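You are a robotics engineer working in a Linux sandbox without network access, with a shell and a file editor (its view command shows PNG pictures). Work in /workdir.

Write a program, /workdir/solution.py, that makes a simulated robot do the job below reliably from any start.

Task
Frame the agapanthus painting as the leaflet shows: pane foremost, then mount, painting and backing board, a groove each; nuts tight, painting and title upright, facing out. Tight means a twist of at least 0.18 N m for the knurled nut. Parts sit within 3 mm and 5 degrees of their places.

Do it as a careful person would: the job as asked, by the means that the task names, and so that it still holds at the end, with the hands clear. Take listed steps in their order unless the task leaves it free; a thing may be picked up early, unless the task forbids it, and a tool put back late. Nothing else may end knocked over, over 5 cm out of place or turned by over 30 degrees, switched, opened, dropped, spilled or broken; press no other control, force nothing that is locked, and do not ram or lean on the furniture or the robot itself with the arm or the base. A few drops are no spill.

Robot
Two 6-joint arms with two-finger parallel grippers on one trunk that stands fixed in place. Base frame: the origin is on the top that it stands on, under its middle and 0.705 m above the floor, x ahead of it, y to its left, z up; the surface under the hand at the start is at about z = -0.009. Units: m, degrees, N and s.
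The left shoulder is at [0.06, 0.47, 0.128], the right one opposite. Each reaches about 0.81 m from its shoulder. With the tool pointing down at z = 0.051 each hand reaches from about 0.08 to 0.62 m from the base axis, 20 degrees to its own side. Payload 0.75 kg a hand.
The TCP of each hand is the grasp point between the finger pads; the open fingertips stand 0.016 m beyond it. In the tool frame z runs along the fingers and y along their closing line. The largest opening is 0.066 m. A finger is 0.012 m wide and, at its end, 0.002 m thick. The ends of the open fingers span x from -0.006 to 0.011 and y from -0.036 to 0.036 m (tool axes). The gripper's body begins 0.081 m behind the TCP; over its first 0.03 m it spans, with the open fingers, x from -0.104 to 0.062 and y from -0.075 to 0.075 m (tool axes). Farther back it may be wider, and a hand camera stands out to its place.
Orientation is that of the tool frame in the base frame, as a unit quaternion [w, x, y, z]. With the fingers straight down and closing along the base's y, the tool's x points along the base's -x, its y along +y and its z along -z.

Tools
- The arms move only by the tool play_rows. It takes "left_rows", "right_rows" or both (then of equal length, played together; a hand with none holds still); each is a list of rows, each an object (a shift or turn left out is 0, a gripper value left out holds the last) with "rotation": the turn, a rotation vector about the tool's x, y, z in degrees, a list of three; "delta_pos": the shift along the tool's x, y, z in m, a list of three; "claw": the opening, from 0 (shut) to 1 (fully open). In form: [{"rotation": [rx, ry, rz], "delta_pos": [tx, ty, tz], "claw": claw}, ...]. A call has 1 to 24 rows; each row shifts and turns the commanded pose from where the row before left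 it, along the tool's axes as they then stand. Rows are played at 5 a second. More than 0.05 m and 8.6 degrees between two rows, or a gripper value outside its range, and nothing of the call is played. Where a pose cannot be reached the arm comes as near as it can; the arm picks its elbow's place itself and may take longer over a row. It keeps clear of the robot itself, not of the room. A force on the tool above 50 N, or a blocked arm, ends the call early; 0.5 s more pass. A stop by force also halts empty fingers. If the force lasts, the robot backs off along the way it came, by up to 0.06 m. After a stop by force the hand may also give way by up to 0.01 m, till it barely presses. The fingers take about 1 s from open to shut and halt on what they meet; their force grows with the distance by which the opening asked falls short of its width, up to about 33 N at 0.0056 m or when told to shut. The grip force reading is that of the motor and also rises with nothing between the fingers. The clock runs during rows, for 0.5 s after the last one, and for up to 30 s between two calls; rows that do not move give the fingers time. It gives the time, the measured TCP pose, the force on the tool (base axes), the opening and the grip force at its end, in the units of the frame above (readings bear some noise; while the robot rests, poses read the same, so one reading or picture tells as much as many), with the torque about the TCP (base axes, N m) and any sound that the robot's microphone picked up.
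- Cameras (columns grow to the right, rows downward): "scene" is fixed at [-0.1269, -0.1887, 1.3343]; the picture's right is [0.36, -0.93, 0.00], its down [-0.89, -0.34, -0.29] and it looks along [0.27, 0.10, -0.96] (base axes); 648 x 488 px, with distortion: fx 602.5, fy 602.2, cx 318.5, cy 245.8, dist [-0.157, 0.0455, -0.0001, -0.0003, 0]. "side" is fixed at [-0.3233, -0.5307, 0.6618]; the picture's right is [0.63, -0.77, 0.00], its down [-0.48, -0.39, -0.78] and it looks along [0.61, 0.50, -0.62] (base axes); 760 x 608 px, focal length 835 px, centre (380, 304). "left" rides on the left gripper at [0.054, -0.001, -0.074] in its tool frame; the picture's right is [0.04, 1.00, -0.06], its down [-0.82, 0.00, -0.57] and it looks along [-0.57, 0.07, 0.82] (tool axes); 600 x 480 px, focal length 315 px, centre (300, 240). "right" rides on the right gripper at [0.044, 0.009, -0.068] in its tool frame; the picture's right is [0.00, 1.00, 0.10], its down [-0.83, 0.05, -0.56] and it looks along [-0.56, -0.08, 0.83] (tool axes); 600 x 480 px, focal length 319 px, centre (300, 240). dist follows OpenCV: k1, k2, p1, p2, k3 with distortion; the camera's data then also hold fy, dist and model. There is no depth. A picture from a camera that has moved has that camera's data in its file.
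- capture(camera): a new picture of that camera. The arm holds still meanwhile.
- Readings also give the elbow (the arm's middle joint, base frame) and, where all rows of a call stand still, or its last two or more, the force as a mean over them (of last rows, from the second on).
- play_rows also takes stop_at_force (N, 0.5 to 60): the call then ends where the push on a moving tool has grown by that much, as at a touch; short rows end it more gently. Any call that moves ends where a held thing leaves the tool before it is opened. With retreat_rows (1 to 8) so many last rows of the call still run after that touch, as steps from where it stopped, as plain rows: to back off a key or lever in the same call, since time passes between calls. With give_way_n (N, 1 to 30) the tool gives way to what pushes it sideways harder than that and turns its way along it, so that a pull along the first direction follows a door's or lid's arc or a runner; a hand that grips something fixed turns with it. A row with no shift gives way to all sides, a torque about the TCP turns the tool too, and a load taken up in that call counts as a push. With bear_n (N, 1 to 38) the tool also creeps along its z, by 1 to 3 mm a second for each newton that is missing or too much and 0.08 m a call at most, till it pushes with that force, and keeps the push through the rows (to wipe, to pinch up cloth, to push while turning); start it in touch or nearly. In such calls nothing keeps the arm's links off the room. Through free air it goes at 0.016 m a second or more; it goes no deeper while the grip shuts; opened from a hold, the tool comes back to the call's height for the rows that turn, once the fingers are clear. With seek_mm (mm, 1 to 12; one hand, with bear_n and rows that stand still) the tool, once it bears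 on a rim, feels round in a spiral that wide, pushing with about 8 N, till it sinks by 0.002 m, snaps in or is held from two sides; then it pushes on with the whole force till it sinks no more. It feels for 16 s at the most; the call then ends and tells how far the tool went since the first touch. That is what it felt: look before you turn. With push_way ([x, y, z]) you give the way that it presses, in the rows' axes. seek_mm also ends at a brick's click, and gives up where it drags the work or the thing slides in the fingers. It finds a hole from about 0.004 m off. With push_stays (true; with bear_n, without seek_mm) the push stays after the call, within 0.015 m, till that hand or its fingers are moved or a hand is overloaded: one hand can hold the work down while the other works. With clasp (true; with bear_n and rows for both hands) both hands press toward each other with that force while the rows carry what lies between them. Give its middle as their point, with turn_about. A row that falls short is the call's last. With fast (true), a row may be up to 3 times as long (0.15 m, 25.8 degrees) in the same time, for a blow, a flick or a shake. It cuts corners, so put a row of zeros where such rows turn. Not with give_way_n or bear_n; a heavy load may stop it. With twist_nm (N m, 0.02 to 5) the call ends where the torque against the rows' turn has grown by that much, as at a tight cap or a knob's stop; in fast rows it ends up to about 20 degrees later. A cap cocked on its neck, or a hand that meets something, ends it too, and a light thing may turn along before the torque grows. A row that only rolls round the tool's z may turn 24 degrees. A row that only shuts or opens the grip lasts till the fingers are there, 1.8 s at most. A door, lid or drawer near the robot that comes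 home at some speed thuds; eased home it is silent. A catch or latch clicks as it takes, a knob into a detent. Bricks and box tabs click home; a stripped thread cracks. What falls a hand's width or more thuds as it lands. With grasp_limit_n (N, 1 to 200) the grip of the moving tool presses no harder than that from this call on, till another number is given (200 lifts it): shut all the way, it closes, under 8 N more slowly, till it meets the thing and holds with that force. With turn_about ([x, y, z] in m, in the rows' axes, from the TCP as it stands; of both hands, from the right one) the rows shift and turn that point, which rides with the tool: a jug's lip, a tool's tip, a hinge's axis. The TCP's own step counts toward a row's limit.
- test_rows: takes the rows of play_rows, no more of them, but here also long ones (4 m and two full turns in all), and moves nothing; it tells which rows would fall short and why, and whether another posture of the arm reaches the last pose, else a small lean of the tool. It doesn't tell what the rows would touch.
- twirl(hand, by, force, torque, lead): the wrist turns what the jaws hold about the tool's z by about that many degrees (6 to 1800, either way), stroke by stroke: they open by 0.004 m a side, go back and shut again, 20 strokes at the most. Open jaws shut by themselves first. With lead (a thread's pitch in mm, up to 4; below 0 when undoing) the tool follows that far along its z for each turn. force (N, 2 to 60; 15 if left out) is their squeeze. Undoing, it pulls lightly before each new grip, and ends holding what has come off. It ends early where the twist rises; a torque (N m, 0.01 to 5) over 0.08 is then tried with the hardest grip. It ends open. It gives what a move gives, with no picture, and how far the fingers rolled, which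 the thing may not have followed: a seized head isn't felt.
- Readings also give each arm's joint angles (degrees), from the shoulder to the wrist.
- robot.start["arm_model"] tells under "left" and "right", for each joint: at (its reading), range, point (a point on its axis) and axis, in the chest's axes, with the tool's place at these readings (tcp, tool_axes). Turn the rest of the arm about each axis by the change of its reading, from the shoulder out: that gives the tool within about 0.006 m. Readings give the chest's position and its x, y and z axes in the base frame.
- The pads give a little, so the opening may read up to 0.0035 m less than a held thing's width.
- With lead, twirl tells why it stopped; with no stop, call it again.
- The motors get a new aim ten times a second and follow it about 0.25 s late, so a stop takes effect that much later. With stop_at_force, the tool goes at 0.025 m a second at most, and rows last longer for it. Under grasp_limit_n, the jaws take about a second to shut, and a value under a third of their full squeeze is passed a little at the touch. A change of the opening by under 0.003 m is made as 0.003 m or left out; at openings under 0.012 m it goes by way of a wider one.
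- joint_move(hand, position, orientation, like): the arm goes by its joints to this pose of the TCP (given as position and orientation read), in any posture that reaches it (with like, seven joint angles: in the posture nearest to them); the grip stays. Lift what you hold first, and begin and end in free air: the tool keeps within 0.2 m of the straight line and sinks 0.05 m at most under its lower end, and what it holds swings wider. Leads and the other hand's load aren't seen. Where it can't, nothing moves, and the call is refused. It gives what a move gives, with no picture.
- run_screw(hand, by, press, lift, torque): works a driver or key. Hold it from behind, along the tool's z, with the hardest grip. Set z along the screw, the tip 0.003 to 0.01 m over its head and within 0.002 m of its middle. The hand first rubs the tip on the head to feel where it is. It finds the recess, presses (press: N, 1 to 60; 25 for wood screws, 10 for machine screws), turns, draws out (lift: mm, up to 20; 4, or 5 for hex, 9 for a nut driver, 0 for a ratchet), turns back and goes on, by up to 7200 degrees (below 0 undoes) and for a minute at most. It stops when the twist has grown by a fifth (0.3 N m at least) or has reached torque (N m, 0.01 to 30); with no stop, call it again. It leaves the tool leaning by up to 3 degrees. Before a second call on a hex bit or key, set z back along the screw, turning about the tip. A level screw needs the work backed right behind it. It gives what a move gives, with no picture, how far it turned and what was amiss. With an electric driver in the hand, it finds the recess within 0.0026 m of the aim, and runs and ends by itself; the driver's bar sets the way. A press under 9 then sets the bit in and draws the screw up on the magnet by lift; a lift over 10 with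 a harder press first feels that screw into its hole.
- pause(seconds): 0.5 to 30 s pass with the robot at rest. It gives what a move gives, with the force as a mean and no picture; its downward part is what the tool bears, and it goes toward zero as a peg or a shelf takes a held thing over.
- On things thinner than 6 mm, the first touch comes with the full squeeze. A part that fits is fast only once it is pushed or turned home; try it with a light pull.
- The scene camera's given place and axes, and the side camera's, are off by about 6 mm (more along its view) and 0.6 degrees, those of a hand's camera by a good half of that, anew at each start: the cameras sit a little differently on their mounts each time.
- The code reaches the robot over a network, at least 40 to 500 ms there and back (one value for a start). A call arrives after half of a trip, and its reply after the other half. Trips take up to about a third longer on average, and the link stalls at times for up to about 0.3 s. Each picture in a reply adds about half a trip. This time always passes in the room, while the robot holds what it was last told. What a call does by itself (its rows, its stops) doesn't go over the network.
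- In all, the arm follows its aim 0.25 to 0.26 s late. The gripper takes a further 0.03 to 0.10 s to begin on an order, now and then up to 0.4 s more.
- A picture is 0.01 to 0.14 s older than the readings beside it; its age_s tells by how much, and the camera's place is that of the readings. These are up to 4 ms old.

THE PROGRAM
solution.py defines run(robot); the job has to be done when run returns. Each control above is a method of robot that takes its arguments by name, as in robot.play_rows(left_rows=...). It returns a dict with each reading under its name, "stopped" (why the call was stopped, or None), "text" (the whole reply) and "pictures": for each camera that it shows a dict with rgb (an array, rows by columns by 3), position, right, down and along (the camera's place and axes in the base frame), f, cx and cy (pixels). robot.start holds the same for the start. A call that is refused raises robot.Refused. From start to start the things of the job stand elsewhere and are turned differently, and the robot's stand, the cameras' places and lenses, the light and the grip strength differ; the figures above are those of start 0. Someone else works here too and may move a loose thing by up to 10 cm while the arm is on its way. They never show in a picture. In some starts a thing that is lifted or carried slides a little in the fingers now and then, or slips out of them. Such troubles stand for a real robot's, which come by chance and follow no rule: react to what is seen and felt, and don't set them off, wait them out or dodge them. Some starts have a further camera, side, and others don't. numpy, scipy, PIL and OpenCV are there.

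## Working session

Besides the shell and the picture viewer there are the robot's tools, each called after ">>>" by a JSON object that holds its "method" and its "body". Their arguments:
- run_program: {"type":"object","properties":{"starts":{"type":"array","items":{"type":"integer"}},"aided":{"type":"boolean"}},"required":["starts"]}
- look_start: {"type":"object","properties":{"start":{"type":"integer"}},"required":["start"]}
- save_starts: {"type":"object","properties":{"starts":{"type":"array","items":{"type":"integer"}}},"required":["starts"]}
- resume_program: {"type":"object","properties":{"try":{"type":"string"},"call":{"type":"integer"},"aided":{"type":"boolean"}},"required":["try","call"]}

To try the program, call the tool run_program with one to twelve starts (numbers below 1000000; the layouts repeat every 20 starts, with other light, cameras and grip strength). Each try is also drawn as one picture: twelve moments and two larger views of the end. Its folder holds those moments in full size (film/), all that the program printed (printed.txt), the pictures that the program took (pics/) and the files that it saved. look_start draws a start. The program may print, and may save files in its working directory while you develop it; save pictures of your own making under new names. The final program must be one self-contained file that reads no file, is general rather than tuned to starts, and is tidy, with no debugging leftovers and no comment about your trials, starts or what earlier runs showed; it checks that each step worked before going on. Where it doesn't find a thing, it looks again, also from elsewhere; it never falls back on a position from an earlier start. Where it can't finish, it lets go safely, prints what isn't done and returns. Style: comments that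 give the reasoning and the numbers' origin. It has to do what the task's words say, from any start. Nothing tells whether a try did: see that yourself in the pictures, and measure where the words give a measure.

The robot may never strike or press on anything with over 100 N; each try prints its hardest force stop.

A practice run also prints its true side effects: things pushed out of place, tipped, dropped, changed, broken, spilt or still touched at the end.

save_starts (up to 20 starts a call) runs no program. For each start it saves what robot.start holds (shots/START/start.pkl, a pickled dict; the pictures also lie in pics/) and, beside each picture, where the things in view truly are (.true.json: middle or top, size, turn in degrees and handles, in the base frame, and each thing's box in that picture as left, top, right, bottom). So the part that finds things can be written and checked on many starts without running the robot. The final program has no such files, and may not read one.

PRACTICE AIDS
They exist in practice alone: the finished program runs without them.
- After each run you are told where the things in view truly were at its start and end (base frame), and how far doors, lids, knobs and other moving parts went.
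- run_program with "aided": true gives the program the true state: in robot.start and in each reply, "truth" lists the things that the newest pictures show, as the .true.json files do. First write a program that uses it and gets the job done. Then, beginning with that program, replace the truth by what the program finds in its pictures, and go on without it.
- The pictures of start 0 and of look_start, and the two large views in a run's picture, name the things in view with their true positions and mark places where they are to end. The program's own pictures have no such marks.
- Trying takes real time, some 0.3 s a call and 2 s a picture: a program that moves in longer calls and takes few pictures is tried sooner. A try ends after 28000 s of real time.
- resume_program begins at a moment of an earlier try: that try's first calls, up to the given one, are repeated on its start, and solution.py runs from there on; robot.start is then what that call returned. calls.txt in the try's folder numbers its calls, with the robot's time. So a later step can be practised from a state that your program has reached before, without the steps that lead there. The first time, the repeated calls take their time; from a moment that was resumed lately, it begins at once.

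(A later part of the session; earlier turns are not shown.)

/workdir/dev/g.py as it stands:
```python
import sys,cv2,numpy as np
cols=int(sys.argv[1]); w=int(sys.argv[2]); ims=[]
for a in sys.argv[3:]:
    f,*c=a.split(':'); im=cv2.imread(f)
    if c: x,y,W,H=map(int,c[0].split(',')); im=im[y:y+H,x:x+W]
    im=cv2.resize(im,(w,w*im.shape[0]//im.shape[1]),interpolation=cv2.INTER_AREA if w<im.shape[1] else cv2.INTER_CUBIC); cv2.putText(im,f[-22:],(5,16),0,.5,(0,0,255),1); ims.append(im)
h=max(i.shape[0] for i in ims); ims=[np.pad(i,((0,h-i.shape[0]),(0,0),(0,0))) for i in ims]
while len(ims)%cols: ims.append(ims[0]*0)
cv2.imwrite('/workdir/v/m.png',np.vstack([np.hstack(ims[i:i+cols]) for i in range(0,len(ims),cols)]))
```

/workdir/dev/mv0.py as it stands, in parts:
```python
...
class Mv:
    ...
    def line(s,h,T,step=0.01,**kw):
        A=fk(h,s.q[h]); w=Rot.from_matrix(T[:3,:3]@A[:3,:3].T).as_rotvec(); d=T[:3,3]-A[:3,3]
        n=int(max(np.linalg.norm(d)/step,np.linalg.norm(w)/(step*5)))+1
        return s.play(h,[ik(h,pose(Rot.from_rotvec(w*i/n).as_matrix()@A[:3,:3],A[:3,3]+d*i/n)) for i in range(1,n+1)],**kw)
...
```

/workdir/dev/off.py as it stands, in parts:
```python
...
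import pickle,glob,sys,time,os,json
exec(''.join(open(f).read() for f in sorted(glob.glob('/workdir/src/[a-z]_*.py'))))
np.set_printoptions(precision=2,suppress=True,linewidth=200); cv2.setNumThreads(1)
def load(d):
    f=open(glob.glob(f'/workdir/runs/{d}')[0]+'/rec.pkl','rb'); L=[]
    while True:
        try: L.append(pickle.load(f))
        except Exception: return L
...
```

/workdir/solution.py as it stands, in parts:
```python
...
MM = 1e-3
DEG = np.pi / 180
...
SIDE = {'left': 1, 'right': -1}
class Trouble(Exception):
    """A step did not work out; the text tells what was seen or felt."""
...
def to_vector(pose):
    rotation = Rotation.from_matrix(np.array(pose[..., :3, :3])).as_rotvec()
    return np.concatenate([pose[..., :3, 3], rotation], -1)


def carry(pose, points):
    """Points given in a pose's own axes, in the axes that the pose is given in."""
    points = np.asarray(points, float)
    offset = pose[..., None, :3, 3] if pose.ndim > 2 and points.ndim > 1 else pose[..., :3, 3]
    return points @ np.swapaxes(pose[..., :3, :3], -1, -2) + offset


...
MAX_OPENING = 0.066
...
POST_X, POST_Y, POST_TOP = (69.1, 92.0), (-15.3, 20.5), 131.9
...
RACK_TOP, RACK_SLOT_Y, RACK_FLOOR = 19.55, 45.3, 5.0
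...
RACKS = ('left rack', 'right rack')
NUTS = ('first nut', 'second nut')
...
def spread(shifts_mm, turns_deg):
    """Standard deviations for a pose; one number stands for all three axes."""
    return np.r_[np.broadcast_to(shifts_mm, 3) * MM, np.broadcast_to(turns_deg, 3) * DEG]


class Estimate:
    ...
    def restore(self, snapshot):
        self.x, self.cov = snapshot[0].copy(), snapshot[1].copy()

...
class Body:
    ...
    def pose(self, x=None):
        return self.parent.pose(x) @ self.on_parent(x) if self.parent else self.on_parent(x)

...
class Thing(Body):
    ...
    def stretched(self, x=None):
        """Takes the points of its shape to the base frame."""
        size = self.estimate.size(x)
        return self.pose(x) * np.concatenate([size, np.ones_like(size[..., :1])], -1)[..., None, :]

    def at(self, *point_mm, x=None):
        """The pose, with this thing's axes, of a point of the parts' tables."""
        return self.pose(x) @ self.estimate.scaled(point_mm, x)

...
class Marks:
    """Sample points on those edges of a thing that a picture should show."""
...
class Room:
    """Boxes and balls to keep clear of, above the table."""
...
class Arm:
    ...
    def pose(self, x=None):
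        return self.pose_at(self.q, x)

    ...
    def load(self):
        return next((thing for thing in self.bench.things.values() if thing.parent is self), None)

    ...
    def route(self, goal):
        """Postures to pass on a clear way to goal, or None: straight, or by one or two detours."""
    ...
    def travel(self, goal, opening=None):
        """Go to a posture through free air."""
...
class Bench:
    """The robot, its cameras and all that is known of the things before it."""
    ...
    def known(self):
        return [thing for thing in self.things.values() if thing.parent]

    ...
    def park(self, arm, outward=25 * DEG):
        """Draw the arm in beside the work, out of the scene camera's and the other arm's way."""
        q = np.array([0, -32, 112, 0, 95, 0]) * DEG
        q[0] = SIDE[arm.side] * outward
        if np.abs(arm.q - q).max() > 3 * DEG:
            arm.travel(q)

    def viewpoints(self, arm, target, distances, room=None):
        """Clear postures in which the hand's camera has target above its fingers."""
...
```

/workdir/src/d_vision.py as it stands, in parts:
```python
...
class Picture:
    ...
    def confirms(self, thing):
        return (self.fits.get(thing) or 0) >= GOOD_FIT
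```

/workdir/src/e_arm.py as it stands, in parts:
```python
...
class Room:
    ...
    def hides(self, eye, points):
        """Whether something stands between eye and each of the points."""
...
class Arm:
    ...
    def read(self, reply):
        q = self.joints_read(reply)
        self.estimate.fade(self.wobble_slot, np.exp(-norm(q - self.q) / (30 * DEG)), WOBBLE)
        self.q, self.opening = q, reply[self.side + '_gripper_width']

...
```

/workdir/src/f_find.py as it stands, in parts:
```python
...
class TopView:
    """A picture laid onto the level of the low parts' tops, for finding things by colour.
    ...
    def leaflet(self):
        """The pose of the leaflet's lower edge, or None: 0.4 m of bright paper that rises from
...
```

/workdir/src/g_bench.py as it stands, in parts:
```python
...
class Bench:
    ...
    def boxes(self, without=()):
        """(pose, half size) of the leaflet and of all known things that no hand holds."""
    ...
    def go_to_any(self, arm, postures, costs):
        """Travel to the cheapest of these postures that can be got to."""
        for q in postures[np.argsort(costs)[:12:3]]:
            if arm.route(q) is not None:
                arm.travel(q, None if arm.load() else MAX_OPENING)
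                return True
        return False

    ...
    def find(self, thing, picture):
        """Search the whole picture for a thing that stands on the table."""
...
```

```bash
cd /workdir && cat > src/h_survey.py <<'E'


# --------------------------------------------------------------------------------- survey

class Watch:
    """An arm that looks at some points, each time from where that tells most that is new."""

    def __init__(self, arm, points, distances=(0.13, 0.26), keep_clear=()):
        self.arm, self.points, self.distances = arm, np.array(points), distances
        self.keep_clear = list(keep_clear)      # balls: where the other arm is going to be
        self.information = np.tile(np.eye(3) / (2 * MM) ** 2, (len(self.points), 1, 1))

    def move(self):
        """Go to the next viewpoint; tells whether there was one."""
        arm, room = self.arm, self.arm.bench.room(self.arm)
        scene = Room(arm.bench.boxes(), list(room.balls), room.floor)
        room.balls += self.keep_clear
        postures, cameras = arm.bench.viewpoints(arm, self.points.mean(0), self.distances, room)
        if not len(postures):
            return False
        seen = carry(inv(cameras), self.points)
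        right, down = seen[..., X] / seen[..., Z], seen[..., Y] / seen[..., Z]
        # The picture is free above the fingers, and between them.
        shown = (np.abs(right) < 0.8) & (np.abs(down + 0.15) < 0.45) & (seen[..., Z] > 0.06)
        shown &= (down < -0.15) | (np.abs(right) < 0.22)
        shown &= ~np.array([scene.hides(camera[:3, 3], self.points) for camera in cameras])
        rays = self.points - cameras[:, None, :3, 3]
        lengths = norm(rays, axis=2)[..., None, None]
        across = np.eye(3) - rays[..., None] * rays[..., None, :] / lengths ** 2
        totals = self.information + shown[..., None, None] * across / (lengths / 500) ** 2
        costs = np.sqrt(np.einsum('nkii,i->nk', inv(totals), [1, 1, 0.1])).mean(1) / MM
        costs += 0.04 * norm(postures - arm.q, axis=1)
        for index in np.argsort(costs)[:15:3]:
            if shown[index].any() and arm.route(postures[index]) is not None:
                arm.travel(postures[index], None if arm.load() else MAX_OPENING)
                self.information = totals[index]
                return True
        return False

    def look(self):
        return self.arm.bench.look(self.arm.side)

    def pictures(self, count):
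        """Pictures from so many viewpoints, as far as there are any."""
        for _ in range(count):
            if not self.move():
                return
            yield self.look()


def look_down(bench, arm, point, distances):
    """Bring the hand's camera as straight over a point as may be; tells whether it got there."""
    postures, cameras = bench.viewpoints(arm, point, distances, bench.room(arm))
    costs = norm(cameras[:, :2, 3] - point[:2], axis=1) + 0.005 * norm(postures - arm.q, axis=1)
    return bench.go_to_any(arm, postures, costs)


def search(bench, things):
    """Find things on the table: by the scene camera, else by going over it with the hands'."""
    for arm in bench.arms.values():
        bench.park(arm)
    picture = bench.look('scene')
    if bench.leaflet is None:
        bench.leaflet = TopView(bench, picture, 0).leaflet()
    missing = [thing for thing in things if not bench.find(thing, picture)]
    for y, x, arm in itertools.product((0.25, 0.07), (0.33, 0.15, 0.48), bench.arms.values()):
        point = np.array([x, y * SIDE[arm.side], 0])
        if missing and not arm.load() and look_down(bench, arm, point, (0.28, 0.42)):
            picture = bench.look(arm.side)
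            missing = [thing for thing in missing if not bench.find(thing, picture)]
            bench.park(arm)
    if missing:
        raise Trouble('not to be seen: ' + ', '.join(thing.name for thing in missing))


def sheet_colours(picture, sheet):
    """Shares of a standing sheet's face that are blue, tan and painted, against the table."""
    xs, zs = np.meshgrid(np.linspace(-70, 70, 57), np.linspace(45, 98, 30))
    points = np.c_[xs.ravel(), 0 * xs.ravel(), zs.ravel()]
    colours, seen = picture.colours(carry(sheet.stretched(), points * MM))
    red, green, blue = (np.log(colours + 8) - picture.table_colour).T
    border = (np.abs(points[:, X]) > 59) & seen
    middle = (np.abs(points[:, X]) < 45) & seen
    return np.array([(blue - red > 0.5)[border].sum() / (border.sum() + 1),
                     (red - green > 0.1)[middle].sum() / (middle.sum() + 1),
                     (blue - green > 0.45)[middle].sum() / (middle.sum() + 1),
                     (blue - green > 0.1)[middle].sum() / (middle.sum() + 1)])


def survey(bench):
    """Find all things, tell the sheets apart and learn the errors of both arms."""
    things = bench.things
    search(bench, [things[name] for name in ('frame',) + RACKS + ('holder', 'rail') + NUTS])
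    for arm, rack in zip(bench.arms.values(), RACKS):
        look_down(bench, arm, things[rack].middle(), (0.25, 0.32))
        bench.look(arm.side)
        points = [things[rack].at(0, 0, RACK_TOP + 5), bench.frame.at(0, 0, POST_TOP)]
        for _ in Watch(arm, [point[:3, 3] for point in points], (0.22, 0.34)).pictures(3):
            pass
        bench.park(arm)
E
cat > dev/hook.py <<'E'


import pickle, time, os, traceback
class Rec:
    def __init__(s, robot):
        s.r = robot; s.start = robot.start; s.Refused = robot.Refused
        s.f = open('rec.pkl', 'wb'); pickle.dump(('start', {}, robot.start), s.f); s.n = 0; s.last = robot.start; s.truth=[]
    def __getattr__(s, name):
        def call(**kw):
            out = getattr(s.r, name)(**kw); s.n += 1
            if name!='capture': s.last = out
            s.truth=out.get('truth',[])
            pickle.dump((name, kw, out), s.f); s.f.flush()
            if out.get('stopped'): LOG('STOP',name,out['stopped'])
            return out
        return call
np.set_printoptions(precision=1,suppress=True,linewidth=200)
_log=open('log.txt','w'); R=None
def LOG(*a): print('%3d %5.0f'%(R.n,R.last.get('clock',0)),*a,file=_log,flush=True)
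def overlay(b,p,k=1):
    im=cv2.resize(p.rgb[:,:,::-1],None,fx=k,fy=k,interpolation=cv2.INTER_CUBIC); im=(255*(im/255.)**0.75).astype(np.uint8)
    for t in b.known():
        m=Marks(p,t,b.known())
        for u,g,s in zip(m.pixels,m.tangents,m.spans):
            a,c=[tuple((((u+.5+e*g*s*.15)*k-.5)*16).astype(int).tolist()) for e in(1,-1)]
            cv2.line(im,a,c,(0,255,0) if p.confirms(t) else (0,0,255),1,cv2.LINE_AA,4)
    return im
def bodies(b): return {'table':b.table,**b.things,**{'cam '+k:v for k,v in b.cameras.items()},**{'arm '+k:v for k,v in b.arms.items()}}
def dump(b):
    B=bodies(b); name={id(v):k for k,v in B.items()}
    return dict(x=b.estimate.x.copy(),cov=b.estimate.cov.copy(),leaflet=b.leaflet,
        B={k:{**{f:(v.__dict__[f]) for f in('base','slack','pivot','q','opening','command','command_known','lag') if f in v.__dict__},**({'parent':name.get(id(v.parent))} if hasattr(v,'parent') else {})} for k,v in B.items()})
def undump(b,d):
    B=bodies(b); b.estimate.restore((d['x'],d['cov'])); b.leaflet=d['leaflet']
    for k,v in d['B'].items():
        B[k].__dict__.update(v)
        if 'parent' in v: B[k].parent=B.get(v['parent'])
def short(t): return t.name[:4] if 'rack' not in t.name else t.name[0]+'rck'
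_look=Bench.look; _st=open('states.pkl','wb')
def look(self,camera,*a,**k):
    pickle.dump((R.n+1,camera,dump(self)),_st); _st.flush()
    p=_look(self,camera,*a,**k)
    LOG('look',camera[0],' '.join('%s %d'%(short(t),q*99) for t,q in p.fits.items() if q is not None))
    cv2.imwrite('o%03d.jpg'%R.n,overlay(self,p,2)); return p
Bench.look=look
def traced(cls,name,fmt=lambda *a,**k:''):
    f=getattr(cls,name)
    def g(*a,**k):
        t=time.process_time(); n=R.n
        try: r=f(*a,**k)
        except Trouble as e: LOG(name,fmt(*a,**k),'TROUBLE',e); raise
        LOG(name,fmt(*a,**k),'->',r if isinstance(r,(bool,str,float,np.bool_,type(None))) else '.','(%d calls %.1fs)'%(R.n-n,time.process_time()-t)); return r
    setattr(cls,name,g)
traced(Bench,'find',lambda s,t,p:t.name+' %s'%p.fits.get(t))
traced(Arm,'travel',lambda s,q,*a:s.side[0]+' %s'%np.round(q/DEG).astype(int))
traced(Arm,'settle',lambda s,g,t,w=np.eye(4),**k:s.side[0]+' %s'%(to_vector(inv(g)@s.pose()@w)/spread(1,1)))
E
cat > dev/t_survey.py <<'E'

def run(robot):
    global R
    R=Rec(robot); b=Bench(R)
    try: survey(b)
    except Trouble as e: print(e)
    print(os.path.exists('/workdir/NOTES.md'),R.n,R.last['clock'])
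E
cat > mk.sh <<'E'
#!/bin/sh
cd /workdir; cat src/[a-z]_*.py > solution.py
[ -n "$1" ] && cat dev/hook.py dev/$1.py >> solution.py
python3 -m py_compile solution.py
E
chmod +x mk.sh; ./mk.sh t_survey; export OMP_NUM_THREADS=1; time python3 dev/fake.py 3; cat /tmp/log.txt | cut -c1-200
```

```text
True 29 0.0
real	0m16.898s
user	0m16.177s
sys	0m0.474s
cat: /tmp/log.txt: No such file or directory
```

```bash
cd /workdir && cut -c1-200 log.txt; rm -f log.txt states.pkl
```

```text
  2     0 travel l [ 25 -32 105   0  95   0] -> None (2 calls 0.0s)
  4     0 travel r [-25 -32 105   0  95   0] -> None (2 calls 0.0s)
  5     0 look s 
  5     0 find frame 0.8928571428571429 -> True (0 calls 1.1s)
  5     0 find left rack 0.8026315789473685 -> True (0 calls 0.7s)
  5     0 find right rack 0.7361111111111112 -> True (0 calls 0.9s)
  5     0 find holder 1.0 -> True (0 calls 0.8s)
  5     0 find rail 1.0 -> True (0 calls 0.8s)
  5     0 find first nut 1.0 -> True (0 calls 0.3s)
  5     0 find second nut 1.0 -> True (0 calls 0.3s)
  6     0 travel l [-29   0  99  -8 103 -25] -> None (1 calls 0.0s)
  7     0 look l lrck 0 fram 28 rail 66 pain 51 pane 14
  8     0 travel l [ -47   15   52  -14  116 -102] -> None (1 calls 0.0s)
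  9     0 look l fram 3 lrck 1 rail 0 seco 0 pain 0
 10     0 travel l [  5  16 108 -59 105 -39] -> None (1 calls 0.0s)
 11     0 look l fram 2 lrck 3 rail 0 seco 16 pain 7 pane 0
 13     0 travel l [-61  25  57   4 117 -97] -> None (2 calls 0.1s)
 14     0 look l fram 7 lrck 2 pain 0 pane 17
 16     0 travel l [ 25 -32 105   0  95   0] -> None (2 calls 0.0s)
 18     0 travel r [ 59  19  75 -12 105 -31] -> None (2 calls 0.0s)
 19     0 look r fram 1 rrck 10 hold 17 back 6 moun 28 titl 67
 21     0 travel r [  72   30   41  -22  107 -152] -> None (2 calls 0.0s)
 22     0 look r fram 3 rrck 10 hold 0 rail 36 back 44 moun 0 titl 0
 24     0 travel r [  32  -29  132   29   45 -112] -> None (2 calls 0.0s)
 25     0 look r fram 2 rrck 25 lrck 0 rail 6 hold 6 seco 0 moun 26 back 4
 26     0 travel r [  56   -7  108   -4   51 -128] -> None (1 calls 0.0s)
 27     0 look r fram 3 rrck 7 lrck 15 rail 9 hold 31 back 53 moun 4 titl 44
 29     0 travel r [-25 -32 105   0  95   0] -> None (2 calls 0.0s)
```

>>> {"method": "run_program", "body": {"starts": [20,22,24,25,28,39], "aided": true}}

```text
start 20: the program ran to its end; ended at 92 s after 28 calls; force stops 0; side effects: none; picture: runs/009_start20/film.png
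truly, at the start (base frame, m): standing frame middle [0.329, 0.005, 0.072], turned -89.0 degrees; acrylic pane middle [0.265, 0.241, 0.049], turned -91.0 degrees; blue window mount middle [0.259, -0.235, 0.049], turned -91.0 degrees; agapanthus painting middle [0.354, 0.239, 0.049], turned -91.0 degrees; backing board middle [0.339, -0.237, 0.049], turned -91.0 degrees; top rail middle [0.196, 0.031, 0.0], turned -83.0 degrees; title plate middle [0.194, -0.234, 0.007], turned -91.0 degrees; knurled nut middle [0.083, 0.004, 0.0], turned 54.0 degrees; knurled nut middle [0.103, -0.188, 0.0], turned -159.0 degrees; framing leaflet middle [0.552, -0.088, 0.122], turned -100.0 degrees
truly, at the end (base frame, m): standing frame middle [0.329, 0.005, 0.072], turned -89.0 degrees; acrylic pane middle [0.265, 0.241, 0.049], turned -91.0 degrees; blue window mount middle [0.259, -0.235, 0.049], turned -91.0 degrees; agapanthus painting middle [0.354, 0.239, 0.049], turned -91.0 degrees; backing board middle [0.339, -0.237, 0.049], turned -91.0 degrees; top rail middle [0.196, 0.031, 0.0], turned -83.0 degrees; title plate middle [0.194, -0.234, 0.007], turned -91.0 degrees; knurled nut middle [0.083, 0.004, 0.0], turned 54.0 degrees; knurled nut middle [0.103, -0.188, 0.0], turned -159.0 degrees
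True 28 92.2

start 22: the program ran to its end; ended at 92 s after 30 calls; force stops 0; side effects: none; picture: runs/009_start22/film.png
truly, at the start (base frame, m): standing frame middle [0.404, 0.057, 0.071], turned -72.0 degrees; acrylic pane middle [0.326, 0.335, 0.049], turned -89.0 degrees; blue window mount middle [0.336, -0.171, 0.049], turned -89.0 degrees; agapanthus painting middle [0.414, 0.337, 0.049], turned -89.0 degrees; backing board middle [0.424, -0.169, 0.049], turned -89.0 degrees; top rail middle [0.248, 0.158, 0.002], turned -76.0 degrees; title plate middle [0.267, -0.172, 0.009], turned -89.0 degrees; knurled nut middle [0.123, 0.036, 0.002], turned 10.0 degrees; knurled nut middle [0.184, 0.02, 0.002], turned 15.0 degrees; framing leaflet middle [0.638, 0.189, 0.136], turned -102.0 degrees
truly, at the end (base frame, m): standing frame middle [0.404, 0.057, 0.071], turned -72.0 degrees; acrylic pane middle [0.326, 0.335, 0.049], turned -89.0 degrees; blue window mount middle [0.336, -0.171, 0.049], turned -89.0 degrees; agapanthus painting middle [0.414, 0.337, 0.049], turned -89.0 degrees; backing board middle [0.424, -0.169, 0.049], turned -89.0 degrees; top rail middle [0.248, 0.158, 0.002], turned -76.0 degrees; title plate middle [0.267, -0.172, 0.009], turned -89.0 degrees; knurled nut middle [0.123, 0.036, 0.002], turned 10.0 degrees; knurled nut middle [0.184, 0.02, 0.002], turned 15.0 degrees
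True 30 92.2

start 24: the program ran to its end; ended at 98 s after 31 calls; force stops 0; side effects: none; picture: runs/009_start24/film.png
truly, at the start (base frame, m): standing frame middle [0.452, 0.136, 0.077], turned -78.0 degrees; acrylic pane middle [0.332, 0.369, 0.054], turned -85.0 degrees; blue window mount middle [0.372, -0.099, 0.054], turned -85.0 degrees; agapanthus painting middle [0.429, 0.377, 0.054], turned -85.0 degrees; backing board middle [0.463, -0.092, 0.054], turned -85.0 degrees; top rail middle [0.121, 0.118, 0.007], turned 86.0 degrees; title plate middle [0.298, -0.105, 0.014], turned -85.0 degrees; knurled nut middle [0.248, 0.421, 0.007], turned -101.0 degrees; knurled nut middle [0.594, -0.111, 0.007], turned 42.0 degrees; framing leaflet middle [0.676, 0.24, 0.132], turned -79.0 degrees
truly, at the end (base frame, m): standing frame middle [0.452, 0.136, 0.077], turned -78.0 degrees; acrylic pane middle [0.332, 0.369, 0.054], turned -85.0 degrees; blue window mount middle [0.372, -0.099, 0.054], turned -85.0 degrees; agapanthus painting middle [0.429, 0.377, 0.054], turned -85.0 degrees; backing board middle [0.463, -0.092, 0.054], turned -85.0 degrees; top rail middle [0.121, 0.118, 0.007], turned 86.0 degrees; title plate middle [0.298, -0.105, 0.014], turned -85.0 degrees; knurled nut middle [0.248, 0.421, 0.007], turned -101.0 degrees; knurled nut middle [0.594, -0.111, 0.007], turned 42.0 degrees
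True 31 97.9

start 25: the program ran to its end; ended at 86 s after 30 calls; force stops 0; side effects: none; picture: runs/009_start25/film.png
truly, at the start (base frame, m): standing frame middle [0.301, 0.018, 0.066], turned 83.0 degrees; acrylic pane middle [0.315, -0.199, 0.045], turned -96.0 degrees; blue window mount middle [0.23, -0.19, 0.046], turned -96.0 degrees; agapanthus painting middle [0.365, 0.213, 0.045], turned -96.0 degrees; backing board middle [0.274, 0.223, 0.045], turned -96.0 degrees; top rail middle [0.11, 0.151, 0.002], turned -54.0 degrees; title plate middle [0.167, -0.183, 0.008], turned -96.0 degrees; knurled nut middle [0.153, -0.097, 0.002], turned -41.0 degrees; knurled nut middle [0.375, -0.047, 0.002], turned -147.0 degrees; framing leaflet middle [0.535, -0.099, 0.119], turned -97.0 degrees
truly, at the end (base frame, m): standing frame middle [0.301, 0.018, 0.066], turned 83.0 degrees; acrylic pane middle [0.315, -0.199, 0.045], turned -96.0 degrees; blue window mount middle [0.23, -0.19, 0.046], turned -96.0 degrees; agapanthus painting middle [0.365, 0.213, 0.045], turned -96.0 degrees; backing board middle [0.274, 0.223, 0.045], turned -96.0 degrees; top rail middle [0.11, 0.151, 0.002], turned -54.0 degrees; title plate middle [0.167, -0.183, 0.008], turned -96.0 degrees; knurled nut middle [0.153, -0.097, 0.002], turned -41.0 degrees; knurled nut middle [0.375, -0.047, 0.002], turned -147.0 degrees
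True 30 85.8

start 28: the program ran to its end; ended at 90 s after 31 calls; force stops 0; side effects: none; picture: runs/009_start28/film.png
truly, at the start (base frame, m): standing frame middle [0.311, -0.055, 0.074], turned 110.0 degrees; acrylic pane middle [0.314, -0.309, 0.052], turned -90.0 degrees; blue window mount middle [0.234, -0.308, 0.052], turned -90.0 degrees; agapanthus painting middle [0.321, 0.146, 0.052], turned -90.0 degrees; backing board middle [0.233, 0.146, 0.052], turned -90.0 degrees; top rail middle [0.054, -0.125, 0.006], turned -3.0 degrees; title plate middle [0.167, -0.308, 0.013], turned -90.0 degrees; knurled nut middle [0.2, -0.117, 0.006], turned 110.0 degrees; knurled nut middle [0.08, -0.176, 0.006], turned 60.0 degrees
truly, at the end (base frame, m): standing frame middle [0.311, -0.055, 0.074], turned 110.0 degrees; acrylic pane middle [0.314, -0.309, 0.052], turned -90.0 degrees; blue window mount middle [0.234, -0.308, 0.052], turned -90.0 degrees; agapanthus painting middle [0.321, 0.146, 0.052], turned -90.0 degrees; backing board middle [0.233, 0.146, 0.052], turned -90.0 degrees; top rail middle [0.054, -0.125, 0.006], turned -3.0 degrees; title plate middle [0.167, -0.308, 0.013], turned -90.0 degrees; knurled nut middle [0.2, -0.117, 0.006], turned 110.0 degrees; knurled nut middle [0.08, -0.176, 0.006], turned 60.0 degrees
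True 31 89.7

start 39: the program ran to its end; ended at 124 s after 39 calls; force stops 0; side effects: none; picture: runs/009_start39/film.png
truly, at the start (base frame, m): standing frame middle [0.411, 0.086, 0.075], turned -121.0 degrees; acrylic pane middle [0.28, 0.351, 0.052], turned -84.0 degrees; blue window mount middle [0.339, -0.151, 0.052], turned -84.0 degrees; agapanthus painting middle [0.376, 0.362, 0.052], turned -84.0 degrees; backing board middle [0.429, -0.141, 0.052], turned -84.0 degrees; top rail middle [0.171, -0.073, 0.005], turned -118.0 degrees; title plate middle [0.271, -0.159, 0.012], turned -84.0 degrees; knurled nut middle [0.485, 0.444, 0.005], turned 15.0 degrees; knurled nut middle [0.246, 0.063, 0.005], turned 124.0 degrees; framing leaflet middle [0.643, 0.151, 0.139], turned -88.0 degrees
truly, at the end (base frame, m): standing frame middle [0.411, 0.086, 0.075], turned -121.0 degrees; acrylic pane middle [0.28, 0.351, 0.052], turned -84.0 degrees; blue window mount middle [0.339, -0.151, 0.052], turned -84.0 degrees; agapanthus painting middle [0.376, 0.362, 0.052], turned -84.0 degrees; backing board middle [0.429, -0.141, 0.052], turned -84.0 degrees; top rail middle [0.171, -0.073, 0.005], turned -118.0 degrees; title plate middle [0.271, -0.159, 0.012], turned -84.0 degrees; knurled nut middle [0.485, 0.444, 0.005], turned 15.0 degrees; knurled nut middle [0.246, 0.063, 0.005], turned 124.0 degrees
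True 39 123.8
```

```bash
cd /workdir; for d in runs/009*; do echo $d; grep -v travel $d/log.txt | grep -v "True" | cut -c1-120; done; python3 dev/g.py 3 600 $(for d in runs/009*; do n=$(grep "look l" $d/log.txt | tail -4| head -1 | awk '{printf "%03d",$1}'); echo $d/o$n.jpg; n=$(grep "look r" $d/log.txt | tail -4| head -1 | awk '{printf "%03d",$1}'); echo $d/o$n.jpg; done | sed -n '1,2p;7,10p')
```

```text
runs/009_start20
  5     9 look s 
  7    20 look l lrck 91 fram 92 rail 74 pain 96 pane 89
 10    30 look l fram 97 lrck 92 rail 90 pain 87 pane 92
 12    36 look l fram 89 lrck 89 rail 97 rrck 99 firs 88 pain 99 moun 77 pane 99
 14    43 look l fram 90 lrck 86 rail 99 pain 85 pane 87
 20    64 look r rrck 96 fram 89 rail 82 hold 99 moun 98 back 99
 22    71 look r fram 97 rrck 87 hold 95 rail 99 seco 82 firs 81 back 93 moun 97 titl 99
 24    78 look r fram 92 rrck 99 rail 96 firs 82 back 99 moun 94 pain 78
 26    81 look r fram 93 rrck 99 rail 99 firs 88 back 99 moun 97 pain 75
runs/009_start22
  6    14 look s 
  8    25 look l lrck 77 fram 99 pain 90 pane 85
 11    34 look l fram 94 lrck 79 rail 99 pain 85 pane 91
 13    40 look l fram 95 rail 98 lrck 99 firs 88 seco 88 pain 99
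 15    47 look l fram 92 lrck 94 rail 87 pain 90 pane 82
 21    66 look r rrck 92 fram 97 hold 76 moun 91 back 94 titl 85
 23    70 look r fram 93 rrck 91 rail 88 firs 71 seco 93 hold 82 back 95 moun 99
 25    75 look r fram 81 rrck 98 hold 88 moun 76 back 94 titl 77
 28    85 look r fram 89 rrck 90 lrck 90 rail 99 seco 88 firs 77 back 96 moun 91
runs/009_start24
  6    14 look s 
  8    23 look l lrck 96 fram 93 seco 66 pain 96 pane 93
 11    36 look l fram 87 lrck 82 rail 88 pain 89
 14    44 look l fram 79 lrck 97 rrck 77 hold 99 seco 57 pain 99 moun 59 pane 95
 16    50 look l fram 97 lrck 89 rail 93 firs 70 pain 99 pane 99
 21    68 look r rrck 84 hold 80 fram 8 moun 88 back 94 titl 92
 23    73 look r fram 90 rrck 76 lrck 66 hold 78 rail 89 seco 18 moun 90 back 84 titl 99
 26    82 look r fram 86 rrck 99 moun 98 back 88
 29    91 look r fram 83 rrck 74 lrck 73 rail 81 firs 0 seco 19 back 95 moun 99 pane 99
runs/009_start25
  7    15 look s 
  9    26 look l lrck 62 fram 81 pain 99 pane 86
 11    31 look l fram 98 lrck 79 rail 98 seco 88 pain 95
 13    38 look l fram 92 lrck 62 rrck 93 seco 82 hold 81 firs 91 pain 96 moun 82 back 87
 16    46 look l fram 89 lrck 85 seco 88 pain 81 pane 99
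 21    61 look r rrck 92 fram 95 hold 69 moun 88 back 91 titl 90
 23    67 look r fram 96 rrck 88 hold 77 firs 93 seco 77 back 96 moun 74
 26    77 look r fram 84 rrck 99 lrck 89 rail 97 seco 82 firs 74 moun 88 back 78 pain 86
 28    79 look r fram 91 rrck 99 lrck 91 rail 97 seco 88 firs 89 moun 85 back 83 pain 92
runs/009_start28
  5     7 look s 
  8    23 look l lrck 57 fram 99 pain 99 pane 99
 10    26 look l fram 97 lrck 59 rail 97 pain 91
 13    34 look l fram 86 lrck 52 rrck 99 rail 84 firs 84 pain 93 moun 99 pane 94
 16    42 look l fram 96 lrck 47 rail 99 firs 82 pain 99 pane 82
 21    59 look r rrck 96 hold 91 rail 96 firs 88 moun 85 back 81 titl 92
 23    63 look r fram 95 rrck 95 hold 84 lrck 99 firs 88 moun 82 titl 80 back 72
 26    71 look r fram 95 rrck 98 lrck 68 firs 88 rail 99 back 91 moun 77 pain 94
 29    81 look r fram 96 rrck 95 hold 73 back 85 moun 78 titl 86
runs/009_start39
  7    15 look s 
  7    15 find right rack 0.2682926829268293 -> False (0 calls 0.9s)
  9    26 look l fram 96 lrck 91 firs 77 pain 95
  9    26 find right rack None -> False (0 calls 0.6s)
 14    43 look r fram 76 hold 80 rail 77 seco 82
 18    59 look l lrck 94 fram 85 firs 93 pain 96 pane 88
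 20    64 look l fram 93 lrck 89 rrck 95 seco 88 moun 93 pane 99
 22    70 look l fram 95 lrck 94 firs 86 pain 87
 25    80 look l fram 96 lrck 86 rrck 87 rail 99 seco 85 hold 99 pain 97 moun 99 back 77
 30    97 look r rrck 77 rail 99 hold 90 fram 93 moun 85 back 95 titl 86
 32   101 look r fram 95 rrck 73 rail 99 hold 66 seco 99 back 92 moun 94 titl 99
 35   110 look r fram 93 rrck 94 rail 97 hold 99 lrck 93 moun 66 back 92 titl 85 pain 89
 37   115 look r fram 87 rrck 98 lrck 94 seco 69 moun 95 back 95 pane 85
```

View /workdir/v/m.png

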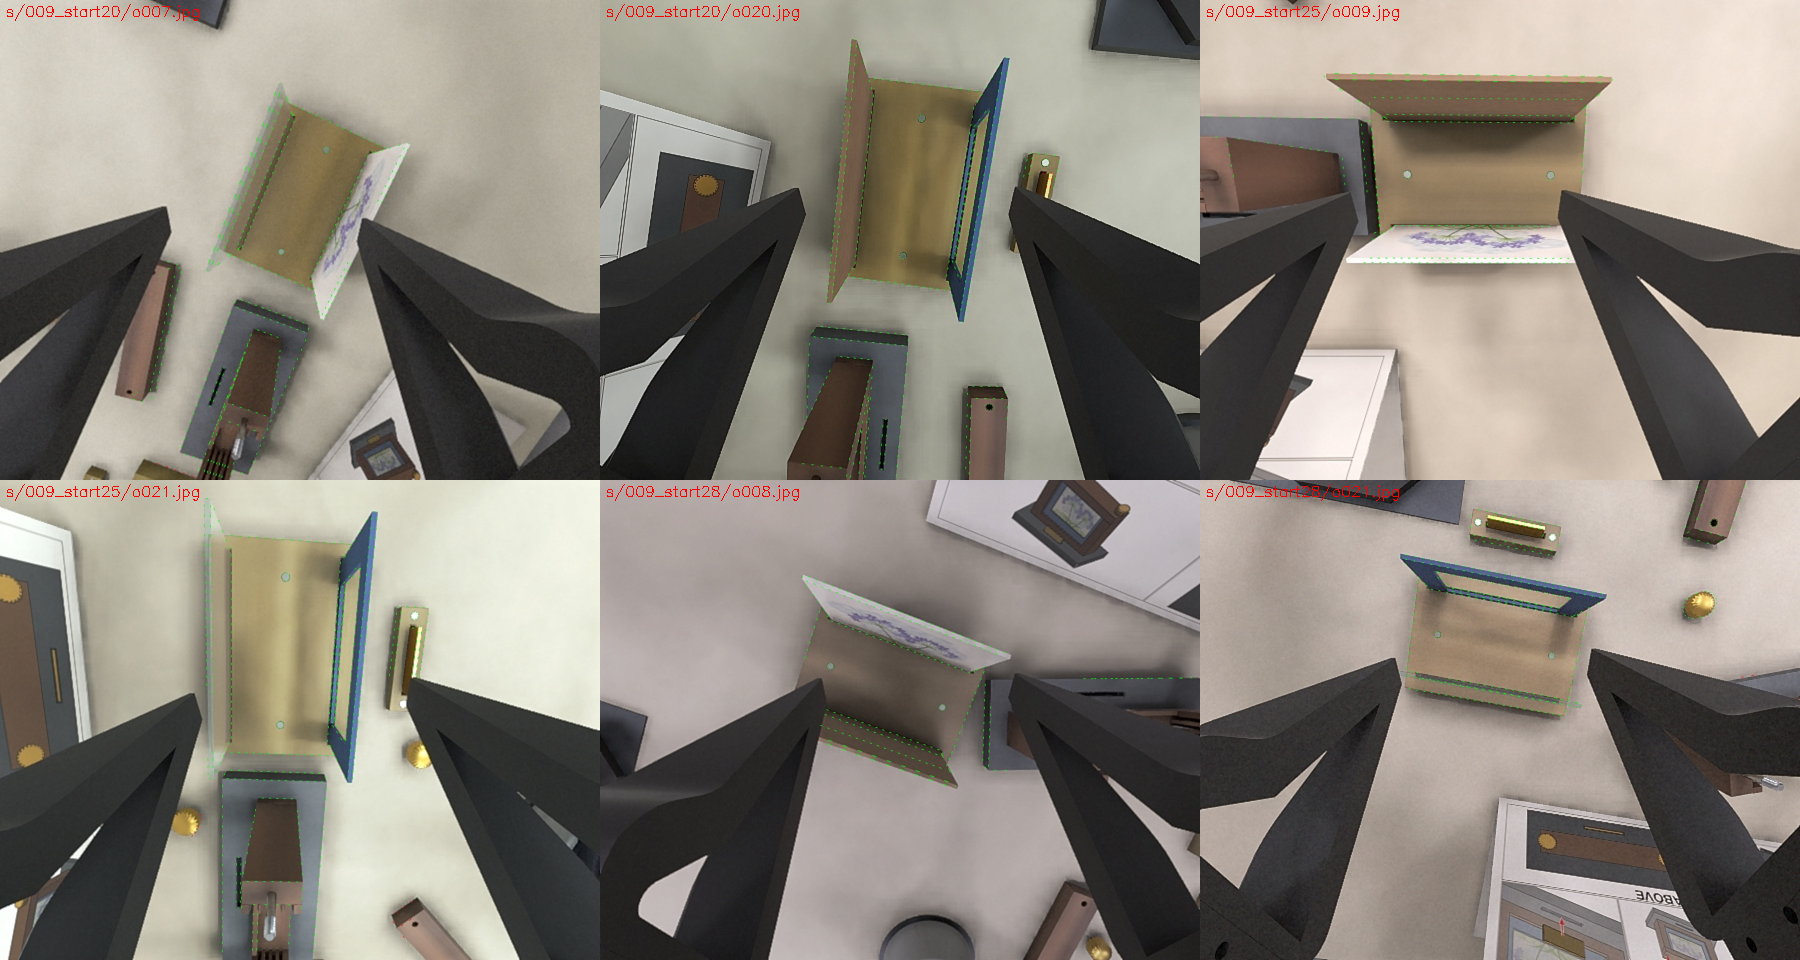

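```bash
cd /workdir && cat > dev/o.py <<'E'
"""offline: at(run,n) -> bench in the state before look n, with robot giving that picture"""
import pickle,glob,sys,time,os,json,functools
os.chdir('/tmp')
exec(''.join(open(f).read() for f in sorted(glob.glob('/workdir/src/[a-z]_*.py'))))
_h=open('/workdir/dev/hook.py').read(); exec(_h[_h.index('def overlay'):_h.index('_look=')])
os.chdir('/workdir')
np.set_printoptions(precision=2,suppress=True,linewidth=200); cv2.setNumThreads(1)
def folder(d): return sorted(glob.glob(f'/workdir/runs/{d}'))[-1]
@functools.lru_cache(2)
def load(d,name='rec'):
    f=open(folder(d)+f'/{name}.pkl','rb'); L=[]
    while True:
        try: L.append(pickle.load(f))
        except Exception: return L
class Off:
    class Refused(Exception): pass
    def __init__(s,start): s.start=s.now=start
    def capture(s,camera): return s.now
S0=pickle.load(open('/workdir/shots/0/start.pkl','rb'))
def looks(d): return [(n,c) for n,c,_ in load(d,'states')]
def at(d,n):
    b=Bench(Off(S0)); n,c,st=[s for s in load(d,'states') if s[0]==n][0]; undump(b,st); b.robot.now=load(d)[n][2]; return b,c
def grid(ims,cols,out='/workdir/v/m.png'):
    h=max(i.shape[0] for i in ims); w=max(i.shape[1] for i in ims)
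    ims=[np.pad(i,((0,h-i.shape[0]),(0,w-i.shape[1]),(0,0))) for i in ims]
    while len(ims)%cols: ims.append(ims[0]*0)
    cv2.imwrite(out,np.vstack([np.hstack(ims[i:i+cols]) for i in range(0,len(ims),cols)]))
def fits(p): return ' '.join('%s %d'%(short(t),q*99) for t,q in p.fits.items() if q is not None)
def mmdeg(T): return to_vector(T)/spread(1,1)
E
cat > /tmp/t.py <<'E'
exec(open('/workdir/dev/o.py').read())
for s in (20,22,24,25,28,39):
    d=f'009_start{s}'
    for side,rack in zip(SIDE,RACKS):
        n=[n for n,c in looks(d) if c==side][-4]; b,c=at(d,n); p=b.look(c)
        table=np.median(np.log(p.rgb[np.isinf(p.robot_depth)]+8.),0)
        for t in b.things.values():
            if t.parent is b.things[rack]:
                xs, zs = np.meshgrid(np.linspace(-72, 72, 57), np.linspace(50, 102, 27)); P=np.c_[xs.ravel(),0*xs.ravel(),zs.ravel()]
                col,seen=p.colours(carry(t.stretched(),P*MM)); r,g,bl=(np.log(col+8)-table).T
                top=seen&(P[:,2]>90); mid=seen&(P[:,2]<90)&(abs(P[:,0])<45)
                print(s,t.name[:4],'%.2f'%seen.mean(),np.array([np.median((bl-r)[top]),np.percentile((r-g)[top],25),np.median((r+g+bl)[top])/3,np.median((bl-g)[top]),((bl-g)[mid]-np.median((bl-g)[top])>.1).mean()]))
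E
OMP_NUM_THREADS=1 python3 /tmp/t.py | sort -k2,2
```

```text
20 back 1.00 [-0.42  0.24 -0.57 -0.18  0.  ]
22 back 1.00 [-0.39  0.22 -0.31 -0.16  0.  ]
24 back 1.00 [-0.36  0.14 -0.33 -0.22  0.  ]
25 back 0.92 [ 0.04 -0.08 -0.24 -0.01  0.  ]
28 back 0.97 [ 0.15 -0.1  -0.83  0.07  0.  ]
39 back 1.00 [-0.19  0.21 -0.45  0.03  0.  ]
20 moun 1.00 [ 0.94 -0.46 -0.63  0.55  0.  ]
22 moun 0.92 [ 0.83 -0.28 -1.14  0.57  0.  ]
24 moun 0.90 [ 0.7  -0.32 -1.27  0.42  0.  ]
25 moun 1.00 [ 0.88 -0.41 -0.93  0.51  0.  ]
28 moun 1.00 [ 0.75 -0.32 -1.06  0.46  0.  ]
39 moun 0.85 [ 0.79 -0.34 -1.1   0.47  0.  ]
20 pain 0.70 [ 0.08 -0.01  0.2   0.07  0.35]
22 pain 1.00 [ 0.14 -0.    0.35  0.14  0.03]
24 pain 0.61 [ 0.1  -0.07  0.32  0.04  0.41]
25 pain 0.90 [ 0.12 -0.06  0.23  0.08  0.35]
28 pain 0.99 [ 0.06 -0.03  0.11  0.04  0.31]
39 pain 1.00 [ 0.17 -0.02  0.39  0.16  0.35]
20 pane 1.00 [ 0.01 -0.06 -0.28 -0.02  0.  ]
22 pane 0.60 [ 0.05 -0.05 -0.2   0.01  0.01]
24 pane 1.00 [ 0.01 -0.09 -0.16 -0.05  0.  ]
25 pane 1.00 [-0.34  0.17 -0.92 -0.16  0.  ]
28 pane 0.77 [-0.29  0.12 -1.   -0.16  0.03]
39 pane 0.70 [ 0.06 -0.06 -0.15  0.03  0.  ]
```

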